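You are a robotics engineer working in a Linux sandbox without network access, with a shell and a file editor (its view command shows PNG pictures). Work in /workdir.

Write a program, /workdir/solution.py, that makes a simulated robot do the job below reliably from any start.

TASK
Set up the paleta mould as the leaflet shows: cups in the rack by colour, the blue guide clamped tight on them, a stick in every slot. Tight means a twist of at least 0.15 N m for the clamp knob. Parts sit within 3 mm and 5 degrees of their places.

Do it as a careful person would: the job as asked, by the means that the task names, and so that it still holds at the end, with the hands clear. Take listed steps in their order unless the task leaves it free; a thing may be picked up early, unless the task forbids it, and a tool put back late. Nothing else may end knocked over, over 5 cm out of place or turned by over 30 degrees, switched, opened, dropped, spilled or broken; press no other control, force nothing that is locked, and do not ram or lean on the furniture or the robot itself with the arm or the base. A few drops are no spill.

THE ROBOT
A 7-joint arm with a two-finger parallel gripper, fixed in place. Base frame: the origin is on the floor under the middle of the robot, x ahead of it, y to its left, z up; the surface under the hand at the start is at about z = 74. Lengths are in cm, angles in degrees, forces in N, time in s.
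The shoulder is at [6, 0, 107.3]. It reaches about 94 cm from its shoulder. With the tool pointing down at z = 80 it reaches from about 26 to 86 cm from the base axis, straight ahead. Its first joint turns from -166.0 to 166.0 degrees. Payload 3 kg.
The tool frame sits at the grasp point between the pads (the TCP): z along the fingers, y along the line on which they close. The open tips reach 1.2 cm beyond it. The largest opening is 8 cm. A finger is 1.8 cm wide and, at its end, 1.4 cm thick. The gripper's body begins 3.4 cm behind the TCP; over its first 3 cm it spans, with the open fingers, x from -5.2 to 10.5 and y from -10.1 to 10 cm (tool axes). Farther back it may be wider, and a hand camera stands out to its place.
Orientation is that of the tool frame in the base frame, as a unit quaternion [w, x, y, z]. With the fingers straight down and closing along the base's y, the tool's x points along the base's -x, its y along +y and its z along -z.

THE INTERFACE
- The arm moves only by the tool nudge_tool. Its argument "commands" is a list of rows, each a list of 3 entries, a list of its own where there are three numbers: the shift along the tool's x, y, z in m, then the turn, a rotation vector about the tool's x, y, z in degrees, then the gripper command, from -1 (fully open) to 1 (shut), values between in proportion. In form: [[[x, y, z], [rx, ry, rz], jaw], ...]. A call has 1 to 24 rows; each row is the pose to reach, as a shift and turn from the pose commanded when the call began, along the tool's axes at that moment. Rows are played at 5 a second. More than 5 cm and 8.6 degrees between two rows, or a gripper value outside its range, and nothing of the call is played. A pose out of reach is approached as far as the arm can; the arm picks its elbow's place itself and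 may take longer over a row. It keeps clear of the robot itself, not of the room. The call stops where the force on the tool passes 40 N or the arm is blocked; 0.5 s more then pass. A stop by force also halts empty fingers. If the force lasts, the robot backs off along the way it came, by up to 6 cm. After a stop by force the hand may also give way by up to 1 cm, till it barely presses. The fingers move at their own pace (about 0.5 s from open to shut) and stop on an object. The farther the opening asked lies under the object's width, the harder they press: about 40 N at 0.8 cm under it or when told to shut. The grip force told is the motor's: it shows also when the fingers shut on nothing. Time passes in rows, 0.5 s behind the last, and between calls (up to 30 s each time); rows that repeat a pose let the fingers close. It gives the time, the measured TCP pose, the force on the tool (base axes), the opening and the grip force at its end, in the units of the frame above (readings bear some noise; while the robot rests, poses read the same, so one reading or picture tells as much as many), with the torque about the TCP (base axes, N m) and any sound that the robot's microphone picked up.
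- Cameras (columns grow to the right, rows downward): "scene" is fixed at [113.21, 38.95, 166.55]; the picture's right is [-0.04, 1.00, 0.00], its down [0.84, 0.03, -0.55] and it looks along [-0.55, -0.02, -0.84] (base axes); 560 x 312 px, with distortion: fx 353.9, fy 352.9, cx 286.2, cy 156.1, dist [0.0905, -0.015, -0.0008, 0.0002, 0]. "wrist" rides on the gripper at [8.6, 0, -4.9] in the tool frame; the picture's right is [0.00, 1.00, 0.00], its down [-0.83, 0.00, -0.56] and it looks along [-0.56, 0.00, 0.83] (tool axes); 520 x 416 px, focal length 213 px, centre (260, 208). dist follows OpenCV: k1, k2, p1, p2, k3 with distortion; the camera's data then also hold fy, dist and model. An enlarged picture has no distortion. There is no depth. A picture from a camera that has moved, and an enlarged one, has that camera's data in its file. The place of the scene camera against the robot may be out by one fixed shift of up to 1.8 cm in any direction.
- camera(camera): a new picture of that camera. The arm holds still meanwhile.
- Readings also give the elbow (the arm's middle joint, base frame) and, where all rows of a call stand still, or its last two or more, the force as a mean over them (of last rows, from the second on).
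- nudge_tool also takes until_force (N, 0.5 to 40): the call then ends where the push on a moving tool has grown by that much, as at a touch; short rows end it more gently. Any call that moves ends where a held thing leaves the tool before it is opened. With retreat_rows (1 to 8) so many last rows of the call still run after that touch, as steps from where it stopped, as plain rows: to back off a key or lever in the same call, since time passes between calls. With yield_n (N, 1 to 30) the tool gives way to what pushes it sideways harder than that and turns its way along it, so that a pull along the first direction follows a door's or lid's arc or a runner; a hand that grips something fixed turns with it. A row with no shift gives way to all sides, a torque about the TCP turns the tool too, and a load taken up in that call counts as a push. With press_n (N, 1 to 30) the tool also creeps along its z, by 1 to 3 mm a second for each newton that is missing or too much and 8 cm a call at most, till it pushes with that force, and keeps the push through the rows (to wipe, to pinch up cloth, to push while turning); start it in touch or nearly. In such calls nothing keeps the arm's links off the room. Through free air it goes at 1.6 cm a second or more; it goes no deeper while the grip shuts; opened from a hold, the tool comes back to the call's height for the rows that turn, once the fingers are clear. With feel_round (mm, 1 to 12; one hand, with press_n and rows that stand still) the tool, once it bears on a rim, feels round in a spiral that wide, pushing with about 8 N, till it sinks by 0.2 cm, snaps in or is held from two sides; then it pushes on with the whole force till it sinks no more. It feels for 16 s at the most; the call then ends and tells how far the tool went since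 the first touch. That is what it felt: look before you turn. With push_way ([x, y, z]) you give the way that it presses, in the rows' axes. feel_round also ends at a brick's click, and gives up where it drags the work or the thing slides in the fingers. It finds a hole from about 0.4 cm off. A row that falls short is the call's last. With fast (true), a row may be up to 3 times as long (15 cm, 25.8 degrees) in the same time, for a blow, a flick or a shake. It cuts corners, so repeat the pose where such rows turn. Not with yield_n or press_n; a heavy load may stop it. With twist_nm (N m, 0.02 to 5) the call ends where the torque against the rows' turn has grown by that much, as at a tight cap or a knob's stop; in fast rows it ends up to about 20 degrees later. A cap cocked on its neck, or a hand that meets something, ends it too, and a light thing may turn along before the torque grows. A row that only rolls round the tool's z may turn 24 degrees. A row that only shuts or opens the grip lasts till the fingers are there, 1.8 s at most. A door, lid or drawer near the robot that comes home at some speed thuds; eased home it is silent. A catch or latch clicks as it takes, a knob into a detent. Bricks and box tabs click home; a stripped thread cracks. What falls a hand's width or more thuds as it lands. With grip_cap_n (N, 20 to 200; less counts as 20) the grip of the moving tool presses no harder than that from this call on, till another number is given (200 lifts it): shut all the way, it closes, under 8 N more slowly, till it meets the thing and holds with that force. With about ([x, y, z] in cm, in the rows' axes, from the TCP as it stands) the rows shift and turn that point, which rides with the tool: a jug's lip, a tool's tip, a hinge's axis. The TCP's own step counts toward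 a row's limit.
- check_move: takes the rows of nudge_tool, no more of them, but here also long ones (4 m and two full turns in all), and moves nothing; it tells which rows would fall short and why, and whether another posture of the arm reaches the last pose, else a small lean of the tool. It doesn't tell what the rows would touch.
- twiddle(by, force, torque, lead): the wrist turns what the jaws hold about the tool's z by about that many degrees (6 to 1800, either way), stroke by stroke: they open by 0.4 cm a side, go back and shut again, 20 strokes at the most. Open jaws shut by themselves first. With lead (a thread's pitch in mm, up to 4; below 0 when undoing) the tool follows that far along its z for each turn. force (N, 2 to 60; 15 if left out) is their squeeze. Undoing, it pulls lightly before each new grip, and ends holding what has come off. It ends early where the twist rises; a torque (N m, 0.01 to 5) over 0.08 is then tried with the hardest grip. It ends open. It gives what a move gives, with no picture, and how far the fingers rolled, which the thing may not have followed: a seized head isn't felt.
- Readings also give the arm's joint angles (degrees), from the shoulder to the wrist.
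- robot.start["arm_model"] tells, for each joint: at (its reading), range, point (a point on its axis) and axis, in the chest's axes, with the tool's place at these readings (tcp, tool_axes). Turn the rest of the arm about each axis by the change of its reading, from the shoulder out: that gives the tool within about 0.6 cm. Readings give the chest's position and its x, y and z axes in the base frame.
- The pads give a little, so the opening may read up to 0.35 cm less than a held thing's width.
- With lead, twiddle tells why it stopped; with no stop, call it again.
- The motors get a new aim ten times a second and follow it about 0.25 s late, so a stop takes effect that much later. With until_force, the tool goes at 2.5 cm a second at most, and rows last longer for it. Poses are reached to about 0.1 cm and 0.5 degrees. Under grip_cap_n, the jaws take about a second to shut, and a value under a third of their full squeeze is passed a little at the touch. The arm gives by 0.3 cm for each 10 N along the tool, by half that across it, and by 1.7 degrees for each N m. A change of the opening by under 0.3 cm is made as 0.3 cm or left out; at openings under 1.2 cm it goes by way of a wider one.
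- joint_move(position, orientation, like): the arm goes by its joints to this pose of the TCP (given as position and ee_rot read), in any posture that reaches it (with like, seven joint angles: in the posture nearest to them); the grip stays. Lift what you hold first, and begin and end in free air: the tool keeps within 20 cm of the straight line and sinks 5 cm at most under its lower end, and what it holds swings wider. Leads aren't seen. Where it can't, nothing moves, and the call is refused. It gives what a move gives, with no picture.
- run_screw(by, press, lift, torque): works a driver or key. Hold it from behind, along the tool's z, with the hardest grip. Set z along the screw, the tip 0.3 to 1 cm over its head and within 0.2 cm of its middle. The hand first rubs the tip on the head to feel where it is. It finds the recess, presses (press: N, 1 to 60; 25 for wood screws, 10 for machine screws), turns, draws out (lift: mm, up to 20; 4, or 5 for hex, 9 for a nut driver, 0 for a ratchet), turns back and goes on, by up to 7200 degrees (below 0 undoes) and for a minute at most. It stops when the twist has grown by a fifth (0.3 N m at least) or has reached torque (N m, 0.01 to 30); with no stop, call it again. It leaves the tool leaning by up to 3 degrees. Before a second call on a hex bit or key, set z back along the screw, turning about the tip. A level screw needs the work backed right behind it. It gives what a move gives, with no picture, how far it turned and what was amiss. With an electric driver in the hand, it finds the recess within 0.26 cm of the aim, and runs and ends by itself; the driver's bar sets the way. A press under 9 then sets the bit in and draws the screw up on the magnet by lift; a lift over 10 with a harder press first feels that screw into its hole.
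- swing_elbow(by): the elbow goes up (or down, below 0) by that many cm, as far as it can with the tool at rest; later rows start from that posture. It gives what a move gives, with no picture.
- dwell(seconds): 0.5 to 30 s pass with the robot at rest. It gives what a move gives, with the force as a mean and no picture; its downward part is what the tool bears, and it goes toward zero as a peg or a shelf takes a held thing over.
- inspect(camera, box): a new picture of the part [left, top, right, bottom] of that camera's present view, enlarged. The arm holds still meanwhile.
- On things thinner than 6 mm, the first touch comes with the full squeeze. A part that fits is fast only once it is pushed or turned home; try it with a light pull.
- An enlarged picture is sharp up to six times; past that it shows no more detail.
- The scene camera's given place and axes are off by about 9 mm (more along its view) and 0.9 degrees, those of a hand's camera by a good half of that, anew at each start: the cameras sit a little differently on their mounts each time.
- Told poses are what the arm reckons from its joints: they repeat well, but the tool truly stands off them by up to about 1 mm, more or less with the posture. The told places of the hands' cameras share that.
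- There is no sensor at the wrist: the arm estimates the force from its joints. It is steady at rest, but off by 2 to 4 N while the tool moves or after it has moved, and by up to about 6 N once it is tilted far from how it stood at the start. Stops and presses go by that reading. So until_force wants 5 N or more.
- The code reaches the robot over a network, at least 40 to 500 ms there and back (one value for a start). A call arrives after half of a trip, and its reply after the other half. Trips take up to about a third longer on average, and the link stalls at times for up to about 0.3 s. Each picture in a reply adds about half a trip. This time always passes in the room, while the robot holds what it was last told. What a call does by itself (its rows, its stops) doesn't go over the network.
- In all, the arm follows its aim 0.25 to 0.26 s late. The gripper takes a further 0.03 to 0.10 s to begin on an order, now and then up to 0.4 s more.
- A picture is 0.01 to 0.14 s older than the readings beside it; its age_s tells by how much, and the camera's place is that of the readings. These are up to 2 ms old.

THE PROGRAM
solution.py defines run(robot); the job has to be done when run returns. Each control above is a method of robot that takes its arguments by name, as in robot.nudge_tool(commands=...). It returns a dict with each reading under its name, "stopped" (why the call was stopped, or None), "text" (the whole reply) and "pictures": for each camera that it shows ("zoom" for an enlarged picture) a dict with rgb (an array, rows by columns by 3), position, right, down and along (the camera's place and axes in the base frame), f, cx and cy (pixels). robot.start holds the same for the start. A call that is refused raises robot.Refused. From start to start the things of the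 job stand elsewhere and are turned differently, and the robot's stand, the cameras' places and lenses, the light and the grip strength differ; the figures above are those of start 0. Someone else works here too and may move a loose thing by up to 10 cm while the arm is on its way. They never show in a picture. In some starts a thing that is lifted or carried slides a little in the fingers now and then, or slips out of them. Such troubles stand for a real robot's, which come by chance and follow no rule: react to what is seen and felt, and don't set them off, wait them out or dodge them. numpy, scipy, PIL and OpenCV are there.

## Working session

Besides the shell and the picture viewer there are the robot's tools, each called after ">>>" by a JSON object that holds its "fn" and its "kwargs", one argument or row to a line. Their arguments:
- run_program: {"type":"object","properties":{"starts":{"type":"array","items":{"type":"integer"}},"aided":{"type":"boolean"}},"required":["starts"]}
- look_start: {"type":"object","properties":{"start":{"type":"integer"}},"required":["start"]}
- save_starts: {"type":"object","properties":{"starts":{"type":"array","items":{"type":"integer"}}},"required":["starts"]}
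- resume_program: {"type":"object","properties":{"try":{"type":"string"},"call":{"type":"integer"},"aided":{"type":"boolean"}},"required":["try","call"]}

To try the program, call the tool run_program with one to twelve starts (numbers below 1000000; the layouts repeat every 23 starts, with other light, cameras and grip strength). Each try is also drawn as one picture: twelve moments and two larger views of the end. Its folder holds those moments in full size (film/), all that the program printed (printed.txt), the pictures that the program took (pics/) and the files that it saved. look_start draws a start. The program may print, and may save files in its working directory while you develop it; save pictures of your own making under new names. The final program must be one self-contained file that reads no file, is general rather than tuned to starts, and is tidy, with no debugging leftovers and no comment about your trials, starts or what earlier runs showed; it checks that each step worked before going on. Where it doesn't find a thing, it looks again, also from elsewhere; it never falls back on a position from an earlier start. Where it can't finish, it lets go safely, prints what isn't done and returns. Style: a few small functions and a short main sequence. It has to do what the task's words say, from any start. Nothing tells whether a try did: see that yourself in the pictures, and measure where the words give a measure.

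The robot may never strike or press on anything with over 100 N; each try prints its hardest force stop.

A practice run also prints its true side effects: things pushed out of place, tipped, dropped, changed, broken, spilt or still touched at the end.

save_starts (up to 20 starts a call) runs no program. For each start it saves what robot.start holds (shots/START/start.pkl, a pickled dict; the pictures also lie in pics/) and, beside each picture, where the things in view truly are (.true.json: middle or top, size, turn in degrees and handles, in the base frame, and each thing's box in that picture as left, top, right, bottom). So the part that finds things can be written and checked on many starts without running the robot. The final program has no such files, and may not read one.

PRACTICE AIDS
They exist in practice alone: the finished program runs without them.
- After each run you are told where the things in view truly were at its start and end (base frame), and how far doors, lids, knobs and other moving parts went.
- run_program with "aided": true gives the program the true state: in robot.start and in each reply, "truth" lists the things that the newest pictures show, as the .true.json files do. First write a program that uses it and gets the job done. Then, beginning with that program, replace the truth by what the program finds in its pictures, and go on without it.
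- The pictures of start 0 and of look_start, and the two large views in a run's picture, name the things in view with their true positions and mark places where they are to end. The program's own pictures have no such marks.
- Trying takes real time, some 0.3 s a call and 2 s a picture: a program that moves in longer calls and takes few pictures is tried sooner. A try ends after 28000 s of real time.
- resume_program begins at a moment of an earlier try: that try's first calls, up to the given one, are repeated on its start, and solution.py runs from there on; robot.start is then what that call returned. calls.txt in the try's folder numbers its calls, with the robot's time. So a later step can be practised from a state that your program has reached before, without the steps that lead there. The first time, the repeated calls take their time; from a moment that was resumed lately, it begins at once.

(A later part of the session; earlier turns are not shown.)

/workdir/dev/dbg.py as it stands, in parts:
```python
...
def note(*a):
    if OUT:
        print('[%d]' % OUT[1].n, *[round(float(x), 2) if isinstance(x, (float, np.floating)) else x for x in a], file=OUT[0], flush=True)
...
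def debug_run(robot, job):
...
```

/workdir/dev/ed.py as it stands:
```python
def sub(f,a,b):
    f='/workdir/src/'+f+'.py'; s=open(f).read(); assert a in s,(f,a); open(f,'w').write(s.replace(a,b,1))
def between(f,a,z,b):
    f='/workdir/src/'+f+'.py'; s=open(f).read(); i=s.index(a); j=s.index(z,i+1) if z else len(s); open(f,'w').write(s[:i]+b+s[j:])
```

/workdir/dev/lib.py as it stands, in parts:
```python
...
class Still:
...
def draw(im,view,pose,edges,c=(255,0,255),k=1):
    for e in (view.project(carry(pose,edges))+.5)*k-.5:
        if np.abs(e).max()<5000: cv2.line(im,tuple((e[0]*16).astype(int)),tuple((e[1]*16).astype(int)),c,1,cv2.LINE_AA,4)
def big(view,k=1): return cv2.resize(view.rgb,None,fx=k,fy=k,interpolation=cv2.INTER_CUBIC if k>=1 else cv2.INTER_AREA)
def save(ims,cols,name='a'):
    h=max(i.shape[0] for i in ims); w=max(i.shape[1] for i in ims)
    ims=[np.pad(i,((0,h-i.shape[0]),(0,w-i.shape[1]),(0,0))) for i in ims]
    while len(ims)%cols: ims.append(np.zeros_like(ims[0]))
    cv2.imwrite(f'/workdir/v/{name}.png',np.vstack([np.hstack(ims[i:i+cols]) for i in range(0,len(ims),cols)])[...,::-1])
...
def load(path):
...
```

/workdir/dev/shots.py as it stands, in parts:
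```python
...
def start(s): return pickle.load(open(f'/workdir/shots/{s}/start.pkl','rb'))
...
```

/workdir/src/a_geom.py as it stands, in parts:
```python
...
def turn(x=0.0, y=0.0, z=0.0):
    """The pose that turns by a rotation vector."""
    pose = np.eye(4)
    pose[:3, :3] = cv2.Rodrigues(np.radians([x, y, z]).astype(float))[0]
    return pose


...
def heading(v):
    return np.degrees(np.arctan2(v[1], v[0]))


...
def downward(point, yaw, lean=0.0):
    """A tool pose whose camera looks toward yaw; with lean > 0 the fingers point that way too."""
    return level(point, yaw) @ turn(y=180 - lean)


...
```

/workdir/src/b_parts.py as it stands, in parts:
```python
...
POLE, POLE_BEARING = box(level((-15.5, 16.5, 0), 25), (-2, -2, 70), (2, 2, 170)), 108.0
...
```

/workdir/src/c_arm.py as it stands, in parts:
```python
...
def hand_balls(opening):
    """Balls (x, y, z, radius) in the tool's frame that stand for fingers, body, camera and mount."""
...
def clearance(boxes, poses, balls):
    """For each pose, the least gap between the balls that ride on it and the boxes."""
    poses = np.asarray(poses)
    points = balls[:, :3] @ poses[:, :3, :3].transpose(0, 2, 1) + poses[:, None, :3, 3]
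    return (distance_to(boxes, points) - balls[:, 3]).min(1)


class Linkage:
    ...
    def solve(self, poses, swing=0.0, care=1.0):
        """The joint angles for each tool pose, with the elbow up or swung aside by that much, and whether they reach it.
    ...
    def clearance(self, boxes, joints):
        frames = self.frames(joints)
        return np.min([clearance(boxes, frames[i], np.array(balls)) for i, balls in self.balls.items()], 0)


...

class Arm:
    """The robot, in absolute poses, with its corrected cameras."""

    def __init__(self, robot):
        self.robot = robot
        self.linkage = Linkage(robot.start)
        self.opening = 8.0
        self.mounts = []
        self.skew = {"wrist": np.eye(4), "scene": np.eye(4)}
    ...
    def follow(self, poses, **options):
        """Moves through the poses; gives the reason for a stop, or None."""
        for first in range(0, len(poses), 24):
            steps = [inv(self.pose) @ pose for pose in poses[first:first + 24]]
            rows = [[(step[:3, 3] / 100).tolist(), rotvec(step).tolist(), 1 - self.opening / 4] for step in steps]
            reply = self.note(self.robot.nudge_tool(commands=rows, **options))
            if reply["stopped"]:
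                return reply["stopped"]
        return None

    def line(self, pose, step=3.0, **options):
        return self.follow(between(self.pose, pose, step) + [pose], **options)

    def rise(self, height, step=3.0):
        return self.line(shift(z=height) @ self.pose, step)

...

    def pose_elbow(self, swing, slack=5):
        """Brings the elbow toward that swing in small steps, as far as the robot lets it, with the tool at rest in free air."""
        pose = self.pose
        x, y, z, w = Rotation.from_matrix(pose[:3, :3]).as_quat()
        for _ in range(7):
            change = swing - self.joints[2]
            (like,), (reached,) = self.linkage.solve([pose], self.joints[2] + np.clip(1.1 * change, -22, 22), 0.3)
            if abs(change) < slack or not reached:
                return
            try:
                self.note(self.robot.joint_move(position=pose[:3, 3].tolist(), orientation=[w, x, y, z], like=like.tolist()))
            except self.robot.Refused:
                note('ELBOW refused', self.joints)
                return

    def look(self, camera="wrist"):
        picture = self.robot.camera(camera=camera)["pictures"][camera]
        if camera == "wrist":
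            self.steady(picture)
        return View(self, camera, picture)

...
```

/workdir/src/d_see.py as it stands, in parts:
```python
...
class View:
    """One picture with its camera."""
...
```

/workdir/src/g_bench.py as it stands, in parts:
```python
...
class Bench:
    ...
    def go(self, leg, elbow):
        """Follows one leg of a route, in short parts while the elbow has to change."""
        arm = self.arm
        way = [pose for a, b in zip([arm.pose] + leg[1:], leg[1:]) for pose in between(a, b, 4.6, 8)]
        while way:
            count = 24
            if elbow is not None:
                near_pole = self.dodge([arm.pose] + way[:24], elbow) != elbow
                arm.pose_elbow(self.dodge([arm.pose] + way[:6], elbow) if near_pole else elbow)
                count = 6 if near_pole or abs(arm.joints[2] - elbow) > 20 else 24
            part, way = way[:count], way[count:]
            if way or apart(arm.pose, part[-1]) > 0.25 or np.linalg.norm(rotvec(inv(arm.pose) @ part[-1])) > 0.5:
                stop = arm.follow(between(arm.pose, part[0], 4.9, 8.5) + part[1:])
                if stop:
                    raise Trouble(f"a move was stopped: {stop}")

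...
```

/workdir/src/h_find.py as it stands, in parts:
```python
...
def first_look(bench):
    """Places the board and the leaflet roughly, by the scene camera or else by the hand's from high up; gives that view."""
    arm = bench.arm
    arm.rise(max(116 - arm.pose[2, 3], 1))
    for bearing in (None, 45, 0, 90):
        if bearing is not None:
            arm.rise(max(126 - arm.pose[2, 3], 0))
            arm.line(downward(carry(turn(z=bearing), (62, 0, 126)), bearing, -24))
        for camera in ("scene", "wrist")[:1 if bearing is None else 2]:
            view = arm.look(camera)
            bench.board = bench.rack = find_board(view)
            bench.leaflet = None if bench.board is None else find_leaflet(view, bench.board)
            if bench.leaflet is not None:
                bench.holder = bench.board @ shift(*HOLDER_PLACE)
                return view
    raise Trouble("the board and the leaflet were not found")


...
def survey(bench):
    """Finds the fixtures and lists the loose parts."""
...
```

View /workdir/runs/044_start84/film.png

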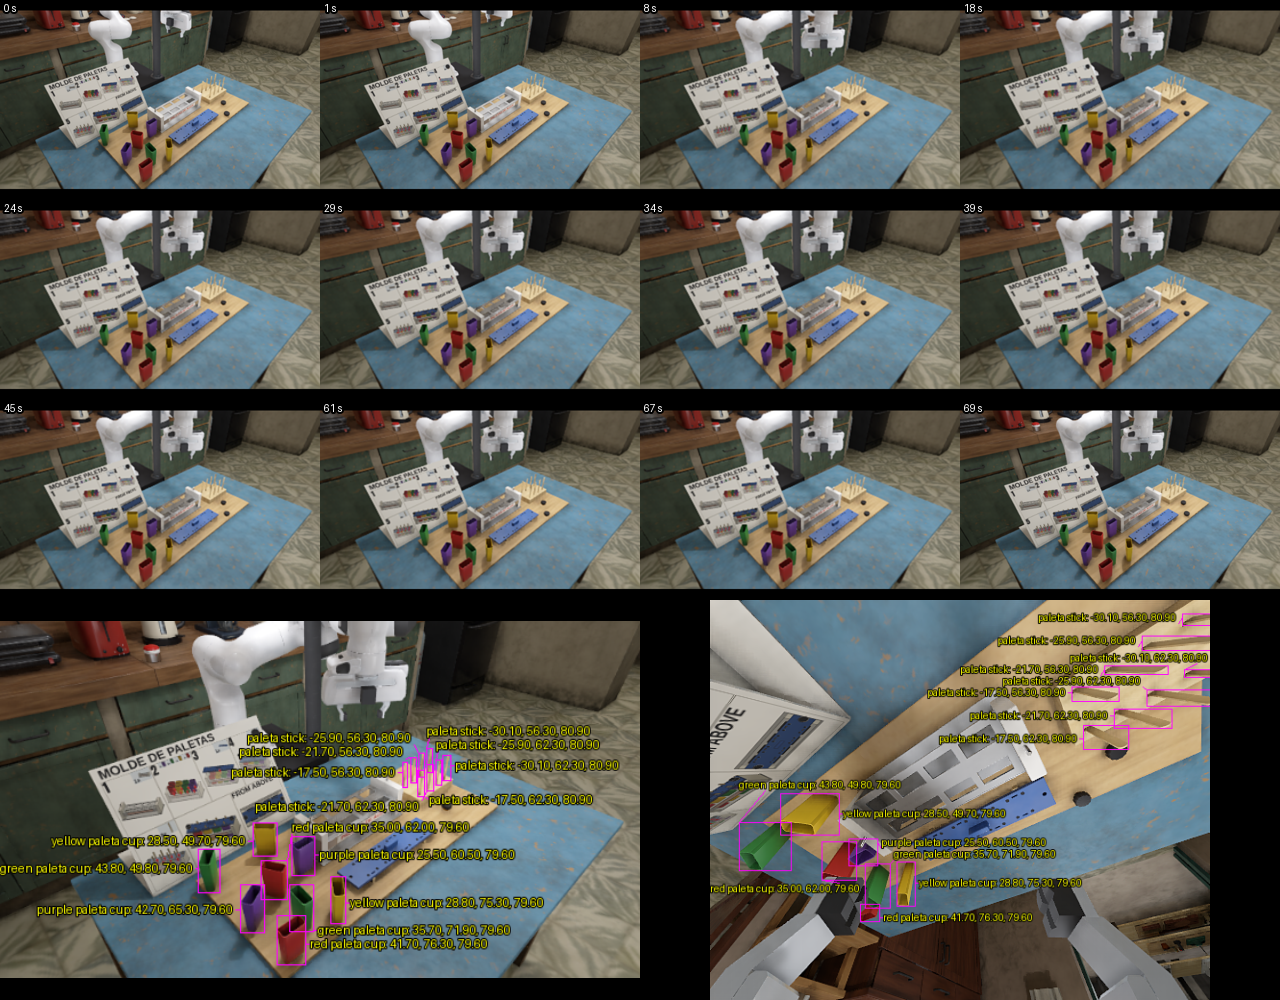

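```bash
cd /workdir && cat > /tmp/t2.py <<'E'
import sys,pickle,numpy as np
for run in sys.argv[1:]:
    L=pickle.load(open(f'runs/{run}/log.pkl','rb'))
    import glob
    D=pickle.load(open(glob.glob(f'runs/{run}/*.cp')[0],'rb'))
    print(run,D['start']['position'],D['start']['joint angles'],D['start']['elbow'],D['start']['ee_rot'])
    for j in L['joints'][:7]: print('  ',j)
E
python3 /tmp/t2.py 044_start84 043_start61 044_start56 044_start86 044_start79; head -12 runs/044_start84/calls.txt | cut -c1-330
```

```text
044_start84 [-13.31, 35.91, 110.3] [57.8, -43.5, 50.4, 138.2, 33.1, 75.7, 89.9] [-8.9, -11.79, 133.79] [0.0, 0.0, 1.0, -0.001]
   (1, 'nudge_tool', 1.2, [-13.28, 35.86, 116.04], [57.5, -44.0, 46.2, 131.2, 30.3, 83.6, 90.6], [-8.61, -11.79, 133.99], 8.0)
   (4, 'nudge_tool', 5.7, [-9.17, 44.12, 111.45], [9.0, -79.9, 60.6, 122.7, 64.5, 108.4, 33.1], [-25.2, 2.3, 116.81], 8.0)
   (6, 'nudge_tool', 7.7, [-2.66, 51.01, 105.86], [-4.3, -80.3, 69.4, 118.9, 71.0, 103.0, 0.6], [-23.99, 10.0, 115.49], 8.0)
   (8, 'nudge_tool', 8.8, [-1.35, 52.06, 104.83], [-5.9, -79.7, 71.2, 118.8, 71.9, 100.7, -4.8], [-23.6, 10.9, 115.58], 8.0)
   (10, 'nudge_tool', 9.7, [-1.38, 52.06, 104.82], [-5.9, -79.7, 71.2, 118.8, 71.9, 100.7, -4.7], [-23.7, 10.9, 115.58], 8.0)
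   (12, 'nudge_tool', 10.6, [-1.38, 52.06, 104.82], [-5.9, -79.7, 71.2, 118.8, 71.9, 100.7, -4.7], [-23.7, 10.9, 115.58], 8.0)
   (16, 'nudge_tool', 12.1, [-1.38, 52.06, 104.82], [-5.9, -79.7, 71.2, 118.8, 71.9, 100.7, -4.7], [-23.7, 10.9, 115.58], 8.0)
043_start61 [16.63, 37.43, 110.32] [73.0, -29.5, 1.0, 143.1, 0.5, 66.3, 73.7] [3.4, -7.99, 138.9] [0.0, 0.0, 1.0, 0.0]
   (1, 'nudge_tool', 1.3, [16.62, 37.44, 116.01], [72.2, -30.8, 1.6, 135.8, 0.8, 75.0, 73.3], [3.01, -8.59, 138.71], 8.0)
   (3, 'nudge_tool', 7.0, [5.88, 58.17, 96.5], [85.9, 12.8, 4.3, 118.4, -1.2, 48.8, 0.7], [6.42, 15.09, 136.31], 8.0)
   (6, 'nudge_tool', 11.4, [17.68, 61.92, 94.99], [71.4, 21.8, 8.6, 107.7, -4.1, 50.9, -62.1], [11.0, 18.69, 133.61], 8.0)
   (7, 'joint_move', 12.7, [17.68, 61.92, 95.0], [79.7, 21.6, -0.4, 107.8, 0.1, 50.7, -64.7], [9.5, 18.98, 133.7], 8.0)
   (10, 'nudge_tool', 19.3, [-6.06, 61.51, 94.87], [110.9, 21.5, -10.6, 108.5, 5.0, 50.5, 61.5], [0.59, 18.39, 133.7], 8.0)
   (11, 'joint_move', 20.6, [-6.06, 61.51, 94.82], [101.1, 21.2, 0.0, 108.6, 0.0, 50.3, 64.5], [2.3, 18.8, 133.8], 8.0)
   (14, 'nudge_tool', 25.2, [5.94, 63.09, 99.93], [85.7, 32.9, 5.9, 79.6, -2.9, 89.7, 1.9], [6.99, 23.99, 129.39], 8.0)
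044_start56 [43.98, 31.94, 103.96] [39.3, -6.7, 0.8, 131.2, 0.1, 55.5, 40.0] [9.38, 2.99, 139.6] [0.0, 0.0, 1.0, 0.0]
   (1, 'nudge_tool', 1.8, [43.95, 31.95, 116.04], [38.5, -11.7, 1.5, 118.5, 0.3, 73.3, 39.9], [7.21, 1.2, 139.89], 7.99)
   (3, 'nudge_tool', 7.4, [5.68, 59.23, 96.47], [66.1, 15.9, 25.4, 115.9, -9.2, 50.1, 6.2], [9.21, 15.88, 135.6], 7.99)
   (4, 'joint_move', 8.7, [5.63, 59.28, 96.45], [84.9, 14.6, 5.7, 115.9, -2.0, 49.6, 1.5], [6.6, 15.9, 135.81], 7.99)
   (5, 'joint_move', 9.6, [5.68, 59.26, 96.42], [88.8, 14.5, 1.6, 116.0, -0.7, 49.6, 0.6], [6.11, 15.89, 135.79], 7.99)
   (8, 'nudge_tool', 13.1, [17.53, 62.82, 94.9], [73.6, 23.2, 6.7, 105.7, -3.7, 51.4, -62.6], [10.7, 19.4, 133.11], 7.99)
   (9, 'joint_move', 14.0, [17.53, 62.82, 94.94], [80.9, 23.0, -1.4, 105.7, 0.4, 51.3, -65.1], [9.29, 19.59, 133.21], 7.99)
   (12, 'nudge_tool', 19.7, [-6.19, 62.66, 94.87], [111.9, 23.6, -12.0, 105.5, 6.0, 51.8, 60.8], [0.1, 19.2, 133.01], 7.99)
044_start86 [34.67, 39.83, 104.42] [53.3, -7.9, 0.9, 131.9, 0.2, 56.0, 54.2] [8.18, 3.08, 139.71] [0.0, 0.0, 1.0, 0.0]
   (1, 'nudge_tool', 1.7, [34.68, 39.85, 115.98], [52.2, -12.6, 1.8, 119.5, 0.4, 73.1, 53.9], [6.5, 1.1, 139.89], 7.99)
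   (3, 'nudge_tool', 6.7, [10.97, 59.97, 96.56], [70.0, 16.5, 16.1, 113.7, -6.1, 50.6, 4.0], [9.5, 16.4, 135.32], 7.99)
   (4, 'joint_move', 8.2, [10.98, 59.99, 96.53], [84.1, 15.9, 1.2, 113.8, -0.5, 50.3, 0.4], [7.5, 16.51, 135.39], 7.99)
   (7, 'nudge_tool', 12.7, [23.1, 63.12, 94.98], [68.8, 25.5, 6.8, 101.9, -3.9, 52.7, -62.3], [12.7, 19.92, 132.32], 7.99)
   (8, 'joint_move', 14.0, [23.1, 63.12, 94.98], [76.0, 25.3, -1.3, 101.9, 0.5, 52.6, -65.1], [11.2, 20.29, 132.32], 7.99)
   (11, 'nudge_tool', 20.7, [-0.65, 63.98, 94.92], [108.0, 24.2, -13.2, 104.7, 6.6, 51.7, 60.8], [1.51, 19.9, 132.81], 7.99)
   (12, 'joint_move', 22.2, [-0.61, 64.01, 94.91], [93.2, 23.7, 3.0, 104.7, -1.8, 51.5, 65.9], [4.39, 20.2, 132.89], 7.99)
044_start79 [1.89, 46.14, 112.94] [47.0, -23.6, 42.4, 127.7, 16.6, 70.9, 81.3] [-2.89, -1.41, 138.7] [0.0, -0.001, 1.0, 0.001]
   (1, 'nudge_tool', 1.3, [1.86, 46.11, 115.99], [46.9, -24.3, 41.4, 123.8, 16.3, 75.4, 81.3], [-3.0, -1.71, 138.59], 8.01)
   (3, 'joint_move', 5.1, [1.88, 46.1, 115.95], [70.7, -19.1, 21.6, 124.4, 7.1, 73.3, 89.1], [2.11, -1.88, 139.7], 8.01)
   (4, 'joint_move', 6.8, [1.88, 46.09, 115.94], [91.7, -17.7, 3.1, 124.6, 0.8, 72.9, 94.3], [5.6, -1.8, 139.88], 8.01)
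   (5, 'nudge_tool', 10.8, [7.96, 58.83, 96.55], [89.6, 13.8, -1.6, 116.8, 0.3, 49.4, -0.3], [6.31, 15.61, 136.03], 8.01)
   (8, 'nudge_tool', 15.3, [19.94, 62.27, 94.88], [74.1, 23.0, 3.5, 105.8, -1.7, 51.3, -63.4], [10.99, 19.29, 133.19], 8.01)
   (11, 'nudge_tool', 22.1, [-3.62, 62.7, 94.91], [105.3, 22.5, -7.2, 106.7, 3.9, 51.1, 62.1], [1.78, 19.21, 133.39], 8.01)
   (12, 'joint_move', 23.4, [-3.57, 62.7, 94.89], [99.9, 22.4, -1.4, 106.7, 1.1, 51.0, 63.9], [2.8, 19.39, 133.41], 8.01)
1 1.2 s nudge_tool
2 1.2 s camera
3 5.7 s nudge_tool
4 7.7 s nudge_tool
5 8.8 s nudge_tool
6 9.7 s nudge_tool
7 10.6 s nudge_tool
8 10.6 s camera
9 11.0 s inspect
10 12.1 s nudge_tool
11 13.0 s nudge_tool
12 13.9 s nudge_tool
```

```bash
cd /workdir && python3 - <<'E'
import pickle,glob
for n in range(0,43):
    try: s=pickle.load(open(f'shots/{n}/start.pkl','rb'))
    except Exception as e: continue
    print(n,n%23,s['position'],s['joint angles'])
E
```

```text
0 0 [46.62, 25.96, 110.79] [31.7, -12.8, 0.8, 127.3, 0.2, 65.5, 32.5]
1 1 [40.33, 7.68, 110.14] [11.6, -36.8, 0.9, 148.7, 0.6, 68.1, 12.1]
2 2 [47.98, 20.94, 110.35] [25.3, -14.9, 1.1, 130.1, 0.3, 64.7, 26.2]
3 3 [52.56, -2.42, 103.0] [-1.1, -11.1, -1.9, 137.5, -0.4, 53.6, -2.7]
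4 4 [44.76, -18.78, 107.93] [-4.6, -21.9, -19.8, 139.1, -8.3, 61.8, -19.1]
5 5 [36.18, 12.04, 111.39] [30.9, -43.0, -7.7, 150.5, -5.4, 72.4, 26.9]
6 6 [50.33, -11.86, 102.11] [13.4, -13.0, -27.9, 139.3, -7.6, 52.6, -9.2]
7 7 [44.12, 7.38, 109.47] [9.7, -29.3, 1.1, 144.3, 0.6, 65.0, 10.4]
8 8 [43.68, 0.8, 103.34] [0.9, -27.6, 0.3, 152.3, 0.3, 55.5, 1.3]
9 9 [22.27, 42.81, 110.55] [68.9, -17.0, 0.2, 131.9, 0.0, 65.0, 69.2]
10 10 [22.64, 36.71, 104.47] [64.3, -23.5, 1.2, 147.1, 0.7, 56.4, 65.2]
11 11 [40.1, 10.72, 111.94] [17.3, -36.1, 0.1, 145.6, 0.1, 70.6, 17.3]
12 12 [40.26, 8.05, 107.53] [14.7, -35.7, -1.4, 151.9, -0.9, 63.8, 14.0]
13 13 [16.36, 46.54, 112.54] [77.0, -14.3, 0.4, 126.3, 0.1, 68.0, 77.4]
14 14 [-3.91, 40.84, 106.43] [65.6, -26.6, 35.4, 141.9, 17.2, 61.4, 89.7]
15 15 [-16.84, 37.44, 110.79] [59.0, -36.8, 53.1, 133.1, 30.0, 73.5, 96.4]
16 16 [37.16, -6.65, 109.53] [-1.3, -44.1, -9.3, 153.9, -6.8, 70.0, -5.8]
17 17 [42.55, 23.24, 106.13] [30.8, -19.1, 1.6, 140.6, 0.6, 58.5, 32.0]
18 18 [36.9, 23.85, 108.6] [38.8, -28.6, -1.0, 145.0, -0.5, 63.5, 38.1]
19 19 [37.56, -27.03, 108.06] [-9.3, -26.8, -28.7, 141.1, -14.0, 63.5, -29.0]
20 20 [39.32, 25.3, 105.83] [36.6, -21.5, 0.6, 143.3, 0.3, 58.3, 36.9]
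21 21 [40.99, 25.9, 107.4] [34.4, -19.5, 2.0, 139.0, 0.8, 60.5, 36.0]
22 22 [36.89, -29.22, 110.91] [7.0, -32.8, -43.7, 135.8, -23.3, 70.9, -23.7]
23 0 [24.15, 35.07, 103.27] [61.5, -24.1, 1.2, 149.5, 0.6, 54.6, 62.2]
24 1 [41.49, -7.04, 104.57] [-10.3, -31.7, -0.9, 153.5, -0.5, 58.2, -10.8]
25 2 [35.08, 35.11, 104.21] [50.0, -13.8, 0.4, 138.4, 0.1, 55.3, 50.3]
26 3 [31.85, 36.62, 110.31] [56.6, -18.6, -1.7, 133.8, -0.6, 64.8, 55.3]
27 4 [37.85, 7.68, 112.67] [15.6, -42.4, -1.6, 148.7, -1.2, 73.8, 14.7]
28 5 [35.79, -37.13, 102.45] [-48.8, -9.0, -2.4, 136.1, -0.5, 52.9, -50.9]
29 6 [42.61, -26.24, 102.65] [18.4, -21.9, -52.1, 139.7, -20.9, 56.1, -19.4]
30 7 [40.74, -16.63, 112.36] [-24.1, -31.0, -1.3, 141.3, -0.7, 69.6, -24.9]
31 8 [49.46, 22.04, 107.75] [25.2, -10.5, 1.6, 129.5, 0.3, 61.0, 26.6]
32 9 [29.59, 45.53, 105.93] [60.8, -5.1, 1.8, 126.4, 0.2, 58.8, 62.4]
33 10 [5.02, 41.14, 103.68] [66.8, -23.2, 23.8, 146.2, 11.1, 55.7, 82.5]
34 11 [42.97, 24.64, 107.0] [33.4, -17.6, 0.3, 137.9, 0.1, 59.7, 33.7]
35 12 [45.98, -11.5, 108.85] [-13.5, -23.8, -2.3, 140.6, -1.1, 63.2, -15.2]
36 13 [39.01, -7.69, 104.75] [-12.4, -36.7, -0.7, 156.8, -0.5, 59.9, -12.7]
37 14 [-4.06, 42.9, 108.78] [61.3, -24.8, 38.2, 136.2, 16.7, 64.8, 89.5]
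38 15 [3.55, 49.07, 109.22] [49.1, -14.2, 41.1, 127.2, 10.3, 64.0, 84.7]
39 16 [12.54, 38.8, 109.69] [78.0, -28.4, 2.2, 143.2, 1.2, 65.2, 79.5]
40 17 [43.03, 28.75, 108.79] [36.1, -14.3, 1.6, 131.8, 0.5, 62.4, 37.4]
41 18 [55.02, -7.15, 111.21] [-5.4, -10.7, -2.8, 124.5, -0.6, 66.1, -7.9]
42 19 [35.75, -30.45, 106.97] [6.2, -31.5, -47.2, 139.9, -25.0, 64.9, -25.5]
```

```bash
cd /workdir && for d in runs/04[0-4]_*; do n=$(grep -c "out of reach, app" $d/out.txt); e=$(grep -c "ELBOW refused" $d/out.txt); echo "$d short=$n refused=$e"; done; grep -h "out of reach, app" runs/04[0-3]_*/out.txt | cut -c1-330 | head
```

```text
runs/040_start1 short=0 refused=0
runs/040_start12 short=0 refused=0
runs/040_start13 short=0 refused=0
runs/040_start2 short=0 refused=0
runs/040_start20 short=0 refused=0
runs/040_start8 short=0 refused=0
runs/041_start1 short=0 refused=0
runs/041_start20 short=0 refused=0
runs/041_start3 short=0 refused=0
runs/041_start4 short=0 refused=0
runs/041_start5 short=0 refused=0
runs/041_start7 short=0 refused=0
runs/042_start52 short=0 refused=0
runs/042_start56 short=0 refused=0
runs/042_start57 short=0 refused=0
runs/042_start61 short=0 refused=0
runs/042_start62 short=0 refused=0
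runs/042_start63 short=0 refused=0
runs/042_start65 short=0 refused=0
runs/042_start68 short=0 refused=0
runs/043_start56 short=0 refused=4
runs/043_start61 short=0 refused=15
runs/043_start63 short=0 refused=3
runs/044_start56 short=0 refused=0
runs/044_start79 short=0 refused=0
runs/044_start84 short=51 refused=53
runs/044_start86 short=0 refused=0
```

```bash
cd /workdir && python3 - <<'E'
import sys; sys.path.insert(0,'dev')
from ed import *
sub('c_arm','''            if reply["stopped"]:
                return reply["stopped"]
''','''            if reply["stopped"] or any(key.startswith(OUT_OF_REACH) for key in reply):
                return reply["stopped"] or OUT_OF_REACH
''')
between('c_arm','    def pose_elbow(self','    def look(self','''    def joint_move(self, pose, like):
        """Goes to a pose in the posture nearest to those joint angles; False where the robot refuses."""
        x, y, z, w = Rotation.from_matrix(pose[:3, :3]).as_quat()
        try:
            self.note(self.robot.joint_move(position=pose[:3, 3].tolist(), orientation=[w, x, y, z], like=like.tolist()))
        except self.robot.Refused:
            note('ELBOW refused', self.joints)
            return False
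        return True

    def pose_elbow(self, swing, slack=5):
        """Brings the elbow toward that swing in small steps, as far as the robot lets it, with the tool at rest in free air."""
        pose = self.pose
        for _ in range(7):
            change = swing - self.joints[2]
            (like,), (reached,) = self.linkage.solve([pose], self.joints[2] + np.clip(1.1 * change, -22, 22), 0.3)
            if abs(change) < slack or not reached or not self.joint_move(pose, like):
                return

    def straighten(self):
        """Lifts the hand high over everything, and takes the arm out of a posture that is twisted or close to its pole."""
        self.rise(max(HIGH - self.pose[2, 3], 1))
        bearing = heading(self.pose[:3, 3] - self.linkage.shoulder)
        if self.pose[2, 3] > HIGH - 6 and (abs(self.joints[2]) > 15 or bearing > 90):
            for limit, reach in itertools.product((75, 45, 0), (46, 56)):
                pose = turn(z=min(bearing, limit)) @ downward((reach, 0, HIGH), 0)
                pose[:2, 3] += self.linkage.shoulder[:2]
                if self.joint_move(pose, self.linkage.solve([pose])[0][0]):
                    note('STRAIGHT', self.joints)
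                    return

''')
sub('c_arm','''class Arm:''','''OUT_OF_REACH = "out of reach"
HIGH = 116.0


class Arm:''')
sub('g_bench','''                if stop:
''','''                if stop == OUT_OF_REACH:
                    arm.straighten()
                if stop:
''')
sub('h_find','''    arm.rise(max(116 - arm.pose[2, 3], 1))
''','''    arm.straighten()
''')
E
cat > dev/t12.py <<'E'

def job(bench):
    survey(bench)
    print('ok', bench.arm.joints)

def run(robot):
    debug_run(robot, job)
E
dev/mk t12; grep -n "def find_board" -A32 src/e_survey.py
```

```text
36:def find_board(view):
37-    """The board's frame, roughly: a warm board on a cool table, with the blue guide on the label's side."""
38-    x, y = np.moveaxis(grid(np.arange(-24, 24.1), np.arange(-48, 48.1)), -1, 0)
39-    pattern = np.where((np.abs(x) < 16.4) & (np.abs(y) < 39.9), np.where(np.abs(y) < 16, 0.5, 1.0), 0.0)
40-    plane = shift(z=BOARD_HEIGHT)
41-    points = overhead(plane, 130, 1.0)
42-    view.arm.gain[view.camera] = np.ones(3)
43-    warm = np.where(view.sees(points), np.clip(view.sample(view.tint("warm"), points), -0.3, 0.2), np.float32(0.03))
44-    pose, score = best_match(warm, pattern, 1.0, np.arange(0, 180, 3))
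45-    if score < 0.12:
46-        return None
47-    middle = plane @ pose
48-    balance(view, middle @ shift(-5.4))
49-    guide = spot_guide(view, middle @ shift(z=2))
50-    if guide is None:
51-        return None
52-    board = middle @ turn(z=0 if (inv(middle) @ guide)[0, 3] > 0 else 180) @ shift(-5.4)
53-    return fit([view], board, fixed(BOARD_EDGES, "warm"), (3, 3, 0, 0, 0, 3), (3, 1.5, 0.8))[0]
54-
55-
56-def find_leaflet(view, board):
57-    """The leaflet's foot: where a pale panel that faces the board stands out most from what is round it."""
58-    points, ways = along(LEAFLET_EDGES, 2.5)
59-    outward = np.cross(ways, LEAFLET_FACE[:3, 2])
60-    spots = grid(np.arange(-30, -8, 0.7), np.arange(-42, 42, 0.7), [-TABLE_DROP]).reshape(-1, 1, 3)
61-    pale, best = view.tint("any").min(-1) + view.tint("any")[..., 0], (-9, None)
62-    for yaw in np.arange(-16, 17, 2):
63-        inner, outer = (carry(board, spots + carry(turn(z=yaw), points + side * outward)) for side in (-0.7, 0.7))
64-        score = (np.clip(view.sample(pale, inner) - view.sample(pale, outer), -0.15, 0.25) * view.sees(outer)).mean(1)
65-        if score.max() > best[0]:
66-            best = score.max(), board @ level(spots[score.argmax(), 0], yaw)
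67-    return best[1] if best[0] > 0.05 else None
68-
```

>>> {"fn": "run_program", "kwargs": {
  "starts": [84,15,29,14],
  "aided": true
}}

```text
start 84: the program ran to its end; ended at 15 s after 24 calls; force stops 0; side effects: none; picture: runs/045_start84/film.png
truly, at the start (base frame, cm): red paleta cup middle [35.0, 62.0, 79.6], turned -58.0 degrees; paleta stick middle [-17.5, 62.3, 80.9], turned -180.0 degrees; red paleta cup middle [41.7, 76.3, 79.6], turned 178.0 degrees; paleta stick middle [-17.5, 56.3, 80.9], turned -180.0 degrees; yellow paleta cup middle [28.5, 49.7, 79.6], turned 136.0 degrees; paleta stick middle [-21.7, 62.3, 80.9], turned -180.0 degrees; yellow paleta cup middle [28.8, 75.3, 79.6], turned 52.0 degrees; paleta stick middle [-21.7, 56.3, 80.9], turned -180.0 degrees; green paleta cup middle [35.7, 71.9, 79.6], turned -94.0 degrees; paleta stick middle [-25.9, 62.3, 80.9], turned -180.0 degrees; green paleta cup middle [43.8, 49.8, 79.6], turned -133.0 degrees; paleta stick middle [-25.9, 56.3, 80.9], turned -180.0 degrees; purple paleta cup middle [25.5, 60.5, 79.6], turned -180.0 degrees; paleta stick middle [-30.1, 62.3, 80.9], turned -180.0 degrees; purple paleta cup middle [42.7, 65.3, 79.6], turned 29.0 degrees; paleta stick middle [-30.1, 56.3, 80.9], turned -180.0 degrees
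truly, at the end (base frame, cm): red paleta cup middle [35.0, 62.0, 79.6], turned -58.0 degrees; paleta stick middle [-17.5, 62.3, 80.9], turned -180.0 degrees; red paleta cup middle [41.7, 76.3, 79.6], turned 178.0 degrees; paleta stick middle [-17.5, 56.3, 80.9], turned -180.0 degrees; yellow paleta cup middle [28.5, 49.7, 79.6], turned 136.0 degrees; paleta stick middle [-21.7, 62.3, 80.9], turned -180.0 degrees; yellow paleta cup middle [28.8, 75.3, 79.6], turned 52.0 degrees; paleta stick middle [-21.7, 56.3, 80.9], turned -180.0 degrees; green paleta cup middle [35.7, 71.9, 79.6], turned -94.0 degrees; paleta stick middle [-25.9, 62.3, 80.9], turned -180.0 degrees; green paleta cup middle [43.8, 49.8, 79.6], turned -133.0 degrees; paleta stick middle [-25.9, 56.3, 80.9], turned -180.0 degrees; purple paleta cup middle [25.5, 60.5, 79.6], turned -180.0 degrees; paleta stick middle [-30.1, 62.3, 80.9], turned -180.0 degrees; purple paleta cup middle [42.7, 65.3, 79.6], turned 29.0 degrees; paleta stick middle [-30.1, 56.3, 80.9], turned -180.0 degrees
EXC Trouble('no place to look from')

start 15: the program ran to its end; ended at 17 s after 24 calls; force stops 0; side effects: none; picture: runs/045_start15/film.png
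truly, at the start (base frame, cm): red paleta cup middle [35.0, 62.0, 79.6], turned -58.0 degrees; paleta stick middle [-17.5, 62.3, 80.9], turned 180.0 degrees; red paleta cup middle [41.7, 76.3, 79.6], turned 178.0 degrees; paleta stick middle [-17.5, 56.3, 80.9], turned 180.0 degrees; yellow paleta cup middle [28.5, 49.7, 79.6], turned 136.0 degrees; paleta stick middle [-21.7, 62.3, 80.9], turned 180.0 degrees; yellow paleta cup middle [28.8, 75.3, 79.6], turned 52.0 degrees; paleta stick middle [-21.7, 56.3, 80.9], turned 180.0 degrees; green paleta cup middle [35.7, 71.9, 79.6], turned -94.0 degrees; paleta stick middle [-25.9, 62.3, 80.9], turned 180.0 degrees; green paleta cup middle [43.8, 49.8, 79.6], turned -133.0 degrees; paleta stick middle [-25.9, 56.3, 80.9], turned 180.0 degrees; purple paleta cup middle [25.5, 60.5, 79.6], turned -180.0 degrees; paleta stick middle [-30.1, 62.3, 80.9], turned 180.0 degrees; purple paleta cup middle [42.7, 65.3, 79.6], turned 29.0 degrees; paleta stick middle [-30.1, 56.3, 80.9], turned 180.0 degrees
truly, at the end (base frame, cm): red paleta cup middle [35.0, 62.0, 79.6], turned -58.0 degrees; paleta stick middle [-17.5, 62.3, 80.9], turned 180.0 degrees; red paleta cup middle [41.7, 76.3, 79.6], turned 178.0 degrees; paleta stick middle [-17.5, 56.3, 80.9], turned 180.0 degrees; yellow paleta cup middle [28.5, 49.7, 79.6], turned 136.0 degrees; paleta stick middle [-21.7, 62.3, 80.9], turned 180.0 degrees; yellow paleta cup middle [28.8, 75.3, 79.6], turned 52.0 degrees; paleta stick middle [-21.7, 56.3, 80.9], turned 180.0 degrees; green paleta cup middle [35.7, 71.9, 79.6], turned -94.0 degrees; paleta stick middle [-25.9, 62.3, 80.9], turned 180.0 degrees; green paleta cup middle [43.8, 49.8, 79.6], turned -133.0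 degrees; paleta stick middle [-25.9, 56.3, 80.9], turned 180.0 degrees; purple paleta cup middle [25.5, 60.5, 79.6], turned -180.0 degrees; paleta stick middle [-30.1, 62.3, 80.9], turned 180.0 degrees; purple paleta cup middle [42.7, 65.3, 79.6], turned 29.0 degrees; paleta stick middle [-30.1, 56.3, 80.9], turned 180.0 degrees
EXC Trouble('no place to look from')

start 29: the program ran to its end; ended at 84 s after 45 calls; force stops 0; side effects: none; picture: runs/045_start29/film.png
truly, at the start (base frame, cm): red paleta cup middle [60.5, -23.5, 79.6], turned 90.0 degrees; paleta stick middle [62.3, 27.5, 80.9], turned 90.0 degrees; red paleta cup middle [73.4, -27.3, 79.6], turned 35.0 degrees; paleta stick middle [56.3, 27.5, 80.9], turned 90.0 degrees; yellow paleta cup middle [55.2, -15.5, 79.6], turned -4.0 degrees; paleta stick middle [62.3, 31.7, 80.9], turned 90.0 degrees; yellow paleta cup middle [69.8, -16.3, 79.6], turned -8.0 degrees; paleta stick middle [56.3, 31.7, 80.9], turned 90.0 degrees; green paleta cup middle [68.0, -23.5, 79.6], turned 90.0 degrees; paleta stick middle [62.3, 35.9, 80.9], turned 90.0 degrees; green paleta cup middle [48.6, -31.8, 79.6], turned -25.0 degrees; paleta stick middle [56.3, 35.9, 80.9], turned 90.0 degrees; purple paleta cup middle [60.5, -15.5, 79.6], turned 90.0 degrees; paleta stick middle [62.3, 40.1, 80.9], turned 90.0 degrees; purple paleta cup middle [64.9, -35.9, 79.6], turned -88.0 degrees; paleta stick middle [56.3, 40.1, 80.9], turned 90.0 degrees
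truly, at the end (base frame, cm): red paleta cup middle [60.5, -23.5, 79.6], turned 90.0 degrees; paleta stick middle [62.3, 27.5, 80.9], turned 90.0 degrees; red paleta cup middle [73.4, -27.3, 79.6], turned 35.0 degrees; paleta stick middle [56.3, 27.5, 80.9], turned 90.0 degrees; yellow paleta cup middle [55.2, -15.5, 79.6], turned -4.0 degrees; paleta stick middle [62.3, 31.7, 80.9], turned 90.0 degrees; yellow paleta cup middle [69.8, -16.3, 79.6], turned -8.0 degrees; paleta stick middle [56.3, 31.7, 80.9], turned 90.0 degrees; green paleta cup middle [68.0, -23.5, 79.6], turned 90.0 degrees; paleta stick middle [62.3, 35.9, 80.9], turned 90.0 degrees; green paleta cup middle [48.6, -31.8, 79.6], turned -25.0 degrees; paleta stick middle [56.3, 35.9, 80.9], turned 90.0 degrees; purple paleta cup middle [60.5, -15.5, 79.6], turned 90.0 degrees; paleta stick middle [62.3, 40.1, 80.9], turned 90.0 degrees; purple paleta cup middle [64.9, -35.9, 79.6], turned -88.0 degrees; paleta stick middle [56.3, 40.1, 80.9], turned 90.0 degrees
ok [-21.2  14.8  -1.8 105.8   6.1  61.   67.6]

start 14: the program ran to its end; ended at 57 s after 40 calls; force stops 0; side effects: none; picture: runs/045_start14/film.png
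truly, at the start (base frame, cm): red paleta cup middle [33.5, 60.5, 79.6], turned -180.0 degrees; paleta stick middle [-17.5, 62.3, 80.9], turned -180.0 degrees; red paleta cup middle [44.3, 69.7, 79.6], turned 37.0 degrees; paleta stick middle [-17.5, 56.3, 80.9], turned -180.0 degrees; yellow paleta cup middle [25.5, 53.0, 79.6], turned -180.0 degrees; paleta stick middle [-21.7, 62.3, 80.9], turned -180.0 degrees; yellow paleta cup middle [25.6, 75.4, 79.6], turned -145.0 degrees; green paleta cup middle [38.6, 76.1, 79.6], turned -22.0 degrees; paleta stick middle [-25.9, 62.3, 80.9], turned -180.0 degrees; green paleta cup middle [47.4, 52.0, 78.4], turned 94.0 degrees; purple paleta cup middle [25.5, 60.5, 79.6], turned -180.0 degrees; paleta stick middle [-30.1, 62.3, 80.9], turned -180.0 degrees; purple paleta cup middle [54.4, 62.7, 75.1], turned -99.0 degrees; stick guide middle [6.0, 71.0, 77.9], turned -180.0 degrees; clamp knob middle [12.2, 80.8, 75.3], turned -1.0 degrees; clamp knob middle [-13.8, 73.4, 76.2], turned -126.0 degrees
truly, at the end (base frame, cm): red paleta cup middle [33.5, 60.5, 79.6], turned -180.0 degrees; paleta stick middle [-17.5, 62.3, 80.9], turned -180.0 degrees; red paleta cup middle [44.3, 69.7, 79.6], turned 37.0 degrees; yellow paleta cup middle [25.5, 53.0, 79.6], turned -180.0 degrees; paleta stick middle [-21.7, 62.3, 80.9], turned -180.0 degrees; yellow paleta cup middle [25.6, 75.4, 79.6], turned -145.0 degrees; paleta stick middle [-21.7, 56.3, 80.9], turned -180.0 degrees; green paleta cup middle [38.6, 76.1, 79.6], turned -22.0 degrees; paleta stick middle [-25.9, 62.3, 80.9], turned -180.0 degrees; green paleta cup middle [47.4, 52.0, 78.4], turned 94.0 degrees; paleta stick middle [-25.9, 56.3, 80.9], turned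 -180.0 degrees; purple paleta cup middle [25.5, 60.5, 79.6], turned -180.0 degrees; paleta stick middle [-30.1, 62.3, 80.9], turned -180.0 degrees; purple paleta cup middle [54.4, 62.7, 75.1], turned -99.0 degrees; paleta stick middle [-30.1, 56.3, 80.9], turned -180.0 degrees; stick guide middle [6.0, 71.0, 77.9], turned -180.0 degrees
ok [66.1 27.6  0.2 86.6  5.  67.9 68.1]
```

```bash
cd /workdir && cut -c1-260 runs/045_start84/out.txt | head -14; python3 /tmp/t2.py 045_start84; grep STRAIGHT runs/045*/out.txt; grep -o "Refused.*\|refused.*" runs/045_start84/calls.txt | head -3; grep -l -i "refused" runs/045_start84/* 
```

```text
[2] ELBOW refused [ 57.5 -44.   46.2 131.2  30.3  83.6  90.6]
[3] ELBOW refused [ 57.5 -44.   46.2 131.2  30.3  83.6  90.6]
[4] ELBOW refused [ 57.5 -44.   46.2 131.2  30.3  83.6  90.6]
[5] ELBOW refused [ 57.5 -44.   46.2 131.2  30.3  83.6  90.6]
[6] ELBOW refused [ 57.5 -44.   46.2 131.2  30.3  83.6  90.6]
[7] ELBOW refused [ 57.5 -44.   46.2 131.2  30.3  83.6  90.6]
[9] ELBOW refused [ 57.5 -44.   46.2 131.2  30.3  83.6  90.6]
[11] ELBOW refused [  9.1 -80.   60.6 122.9  64.6 108.2  33.1]
[13] ELBOW refused [ -4.3 -80.1  69.5 118.8  70.8 102.8   0.7]
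[14]   ! nudge_tool t=9.0 None {'out of reach, approached as far as the arm can': "row 2 (row 2: the arm would meet the robot's body; short by 2.0 cm and 4.0 degrees)"} [-1.44, 51.98, 104.84] [-6.1, -80.2, 71.0, 118.6, 72.1, 101.6, -4.6] 8.0
[15]   ! nudge_tool t=9.8 None {'out of reach, approached as far as the arm can': "row 1 (row 1: the arm would meet the robot's body; short by 2.3 cm and 0.0 degrees)"} [-1.44, 51.98, 105.31] [-6.2, -79.8, 70.6, 118.3, 71.7, 101.8, -4.5] 8.0
[16] ELBOW refused [ -6.2 -79.8  70.6 118.3  71.7 101.8  -4.5]
[17]   ! nudge_tool t=10.7 None {'out of reach, approached as far as the arm can': "row 1 (row 1: the arm would meet the robot's body; short by 1.4 cm and 5.0 degrees)"} [-1.45, 51.98, 105.3] [-6.2, -79.8, 70.6, 118.3, 71.7, 101.8, -4.5] 8.0
[18]   ! nudge_tool t=11.7 None {'out of reach, approached as far as the arm can': "row 1 (row 1: the arm would meet the robot's body; short by 2.7 cm and 0.0 degrees)"} [-1.45, 51.98, 105.3] [-6.2, -79.8, 70.6, 118.3, 71.7, 101.8, -4.5] 8.0
045_start84 [-13.31, 35.91, 110.3] [57.8, -43.5, 50.4, 138.2, 33.1, 75.7, 89.9] [-8.9, -11.79, 133.79] [0.0, 0.0, 1.0, -0.001]
   (1, 'nudge_tool', 1.2, [-13.28, 35.86, 116.04], [57.5, -44.0, 46.2, 131.2, 30.3, 83.6, 90.6], [-8.61, -11.79, 133.99], 8.0)
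   (10, 'nudge_tool', 6.0, [-9.18, 44.09, 111.42], [9.1, -80.0, 60.6, 122.9, 64.6, 108.2, 33.1], [-25.2, 2.3, 116.81], 8.0)
   (12, 'nudge_tool', 7.9, [-2.63, 51.09, 105.85], [-4.3, -80.1, 69.5, 118.8, 70.8, 102.8, 0.7], [-23.99, 10.0, 115.59], 8.0)
   (14, 'nudge_tool', 9.0, [-1.44, 51.98, 104.84], [-6.1, -80.2, 71.0, 118.6, 72.1, 101.6, -4.6], [-23.7, 11.0, 115.28], 8.0)
   (15, 'nudge_tool', 9.8, [-1.44, 51.98, 105.31], [-6.2, -79.8, 70.6, 118.3, 71.7, 101.8, -4.5], [-23.6, 11.0, 115.58], 8.0)
   (17, 'nudge_tool', 10.7, [-1.45, 51.98, 105.3], [-6.2, -79.8, 70.6, 118.3, 71.7, 101.8, -4.5], [-23.6, 11.0, 115.58], 8.0)
   (18, 'nudge_tool', 11.7, [-1.45, 51.98, 105.3], [-6.2, -79.8, 70.6, 118.3, 71.7, 101.8, -4.5], [-23.6, 11.0, 115.58], 8.0)
runs/045_start14/out.txt:[2] STRAIGHT [ 72.5 -17.8   2.2 124.6   0.8  73.5  -0.8]
runs/045_start29/out.txt:[2] STRAIGHT [-34.6 -17.9  -0.8 124.7  -0.4  73.3   0.3]
runs/045_start84/out.txt
runs/045_start84/solution.pygrep: runs/045_start84/film: Is a directory
grep: runs/045_start84/pics: Is a directory
```

```bash
cd /workdir && cat > dev/t13.py <<'E'

def job(bench):
    arm = bench.arm; r = arm.robot
    def jm(pose, like=None):
        x, y, z, w = Rotation.from_matrix(pose[:3, :3]).as_quat()
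        like = arm.linkage.solve([pose])[0][0] if like is None else like
        try:
            arm.note(r.joint_move(position=pose[:3, 3].tolist(), orientation=[w, x, y, z], like=list(map(float, like))))
            print('ok', arm.joints); return True
        except r.Refused as e:
            print('refused', like, str(e)[:300]); return False
    arm.rise(6)
    print(arm.linkage.clearance([POLE], arm.joints[None]), clearance([POLE], [arm.pose], hand_balls(8)))
    jm(downward((18, 44, 116), 75))
    jm(downward((18, 44, 116), 0))
    jm(downward((-5, 50, 116), 0))
    for p in ((-8, 44), (0, 48), (10, 48), (20, 46), (30, 40)):
        arm.line(downward((*p, 116), 0)); print(p, arm.joints, arm.linkage.clearance([POLE], arm.joints[None]))
    arm.pose_elbow(0); print(arm.joints)

def run(robot):
    debug_run(robot, job)
E
dev/mk t13
```

```text
(no output)
```

>>> {"fn": "run_program", "kwargs": {
  "starts": [84],
  "aided": true
}}

```text
start 84: the program ran to its end; ended at 8 s after 10 calls; force stops 0; side effects: none; picture: runs/046_start84/film.png
truly, at the start (base frame, cm): red paleta cup middle [35.0, 62.0, 79.6], turned -58.0 degrees; paleta stick middle [-17.5, 62.3, 80.9], turned -180.0 degrees; red paleta cup middle [41.7, 76.3, 79.6], turned 178.0 degrees; paleta stick middle [-17.5, 56.3, 80.9], turned -180.0 degrees; yellow paleta cup middle [28.5, 49.7, 79.6], turned 136.0 degrees; paleta stick middle [-21.7, 62.3, 80.9], turned -180.0 degrees; yellow paleta cup middle [28.8, 75.3, 79.6], turned 52.0 degrees; paleta stick middle [-21.7, 56.3, 80.9], turned -180.0 degrees; green paleta cup middle [35.7, 71.9, 79.6], turned -94.0 degrees; paleta stick middle [-25.9, 62.3, 80.9], turned -180.0 degrees; green paleta cup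 middle [43.8, 49.8, 79.6], turned -133.0 degrees; paleta stick middle [-25.9, 56.3, 80.9], turned -180.0 degrees; purple paleta cup middle [25.5, 60.5, 79.6], turned -180.0 degrees; paleta stick middle [-30.1, 62.3, 80.9], turned -180.0 degrees; purple paleta cup middle [42.7, 65.3, 79.6], turned 29.0 degrees; paleta stick middle [-30.1, 56.3, 80.9], turned -180.0 degrees
truly, at the end (base frame, cm): red paleta cup middle [35.0, 62.0, 79.6], turned -58.0 degrees; paleta stick middle [-17.5, 62.3, 80.9], turned -180.0 degrees; red paleta cup middle [41.7, 76.3, 79.6], turned 178.0 degrees; paleta stick middle [-17.5, 56.3, 80.9], turned -180.0 degrees; yellow paleta cup middle [28.5, 49.7, 79.6], turned 136.0 degrees; paleta stick middle [-21.7, 62.3, 80.9], turned -180.0 degrees; yellow paleta cup middle [28.8, 75.3, 79.6], turned 52.0 degrees; paleta stick middle [-21.7, 56.3, 80.9], turned -180.0 degrees; green paleta cup middle [35.7, 71.9, 79.6], turned -94.0 degrees; paleta stick middle [-25.9, 62.3, 80.9], turned -180.0 degrees; green paleta cup middle [43.8, 49.8, 79.6], turned -133.0 degrees; paleta stick middle [-25.9, 56.3, 80.9], turned -180.0 degrees; purple paleta cup middle [25.5, 60.5, 79.6], turned -180.0 degrees; paleta stick middle [-30.1, 62.3, 80.9], turned -180.0 degrees; purple paleta cup middle [42.7, 65.3, 79.6], turned 29.0 degrees; paleta stick middle [-30.1, 56.3, 80.9], turned -180.0 degrees
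[-4.93] [6.61]
refused [ 74.71 -18.74   0.   125.51   0.    73.23  -0.27] it found no way there; nothing moved
refused [ 74.7  -18.74   0.   125.51   0.    73.23  74.72] it found no way there; nothing moved
refused [102.36  -8.94   0.   115.6    0.    73.34 102.39] it found no way there; nothing moved
(-8, 44) [  2.  -82.8  54.2 117.5  64.7 117.3  56. ] [0.72]
(0, 48) [ -6.2 -85.2  53.4 115.8  67.4 120.   50.3] [0.37]
(10, 48) [ -6.1 -85.2  53.4 115.8  67.3 120.   50.3] [0.41]
(20, 46) [ -6.1 -85.2  53.4 115.8  67.3 120.   50.3] [0.41]
(30, 40) [ -6.1 -85.2  53.4 115.8  67.3 120.   50.3] [0.41]
[ -6.1 -85.2  53.4 115.8  67.3 120.   50.3]
```

```bash
cd /workdir && cat > /tmp/t3.py <<'E'
import sys; sys.path.insert(0,'/workdir/dev')
from lib import *
ims=[]
for n in (15,14,38,0):
    r=Still(n); arm=Arm(r); v=View(arm,'scene',r.start['pictures']['scene'])
    k=2; im=big(v,k).copy()
    P,h=POLE
    edges=np.array([[(a*h[0],b*h[1],-h[2]),(a*h[0],b*h[1],h[2])] for a in(-1,1) for b in (-1,1)])
    pts=np.concatenate([np.stack([np.linspace(e[0],e[1],11)[:-1],np.linspace(e[0],e[1],11)[1:]],1) for e in edges])
    draw(im,v,P,pts,k=k)
    print(n,v.pose[:3,3],arm.linkage.clearance([POLE],arm.joints[None]),r.start['elbow'],arm.linkage.points.round(1).tolist())
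    ims.append(im[:400,200:900])
save(ims,2)
E
python3 /tmp/t3.py
```

```text
15 [-57.74 105.98 143.38] [-4.34] [-7.41, -9.42, 135.58] [[6.0, 0.0, 107.3], [6.0, 0.0, 107.3], [-3.8, -16.2, 132.6], [-7.4, -9.4, 135.5], [-15.8, 28.7, 131.5], [-15.8, 28.7, 131.5], [-16.8, 37.4, 120.8]]
14 [ 89.59  90.03 143.23] [-0.4] [-1.7, -5.52, 138.6] [[6.0, 0.0, 107.3], [6.0, 0.0, 107.3], [0.2, -12.9, 135.5], [-1.7, -5.5, 138.5], [-4.0, 32.0, 127.1], [-4.0, 32.0, 127.1], [-3.9, 40.8, 116.4]]
38 [ 82.22 117.84 187.55] [6.76] [0.79, 2.2, 139.49] [[6.0, 0.0, 107.3], [6.0, 0.0, 107.3], [0.9, -5.8, 137.9], [0.8, 2.3, 139.5], [2.8, 40.3, 129.9], [2.8, 40.3, 129.9], [3.6, 49.1, 119.2]]
0 [113.21  38.95 166.55] [13.28] [6.81, 0.72, 139.9] [[6.0, 0.0, 107.3], [6.0, 0.0, 107.3], [0.1, -3.7, 138.1], [6.8, 0.7, 139.9], [39.2, 21.3, 131.5], [39.2, 21.3, 131.5], [46.6, 26.0, 120.8]]
```

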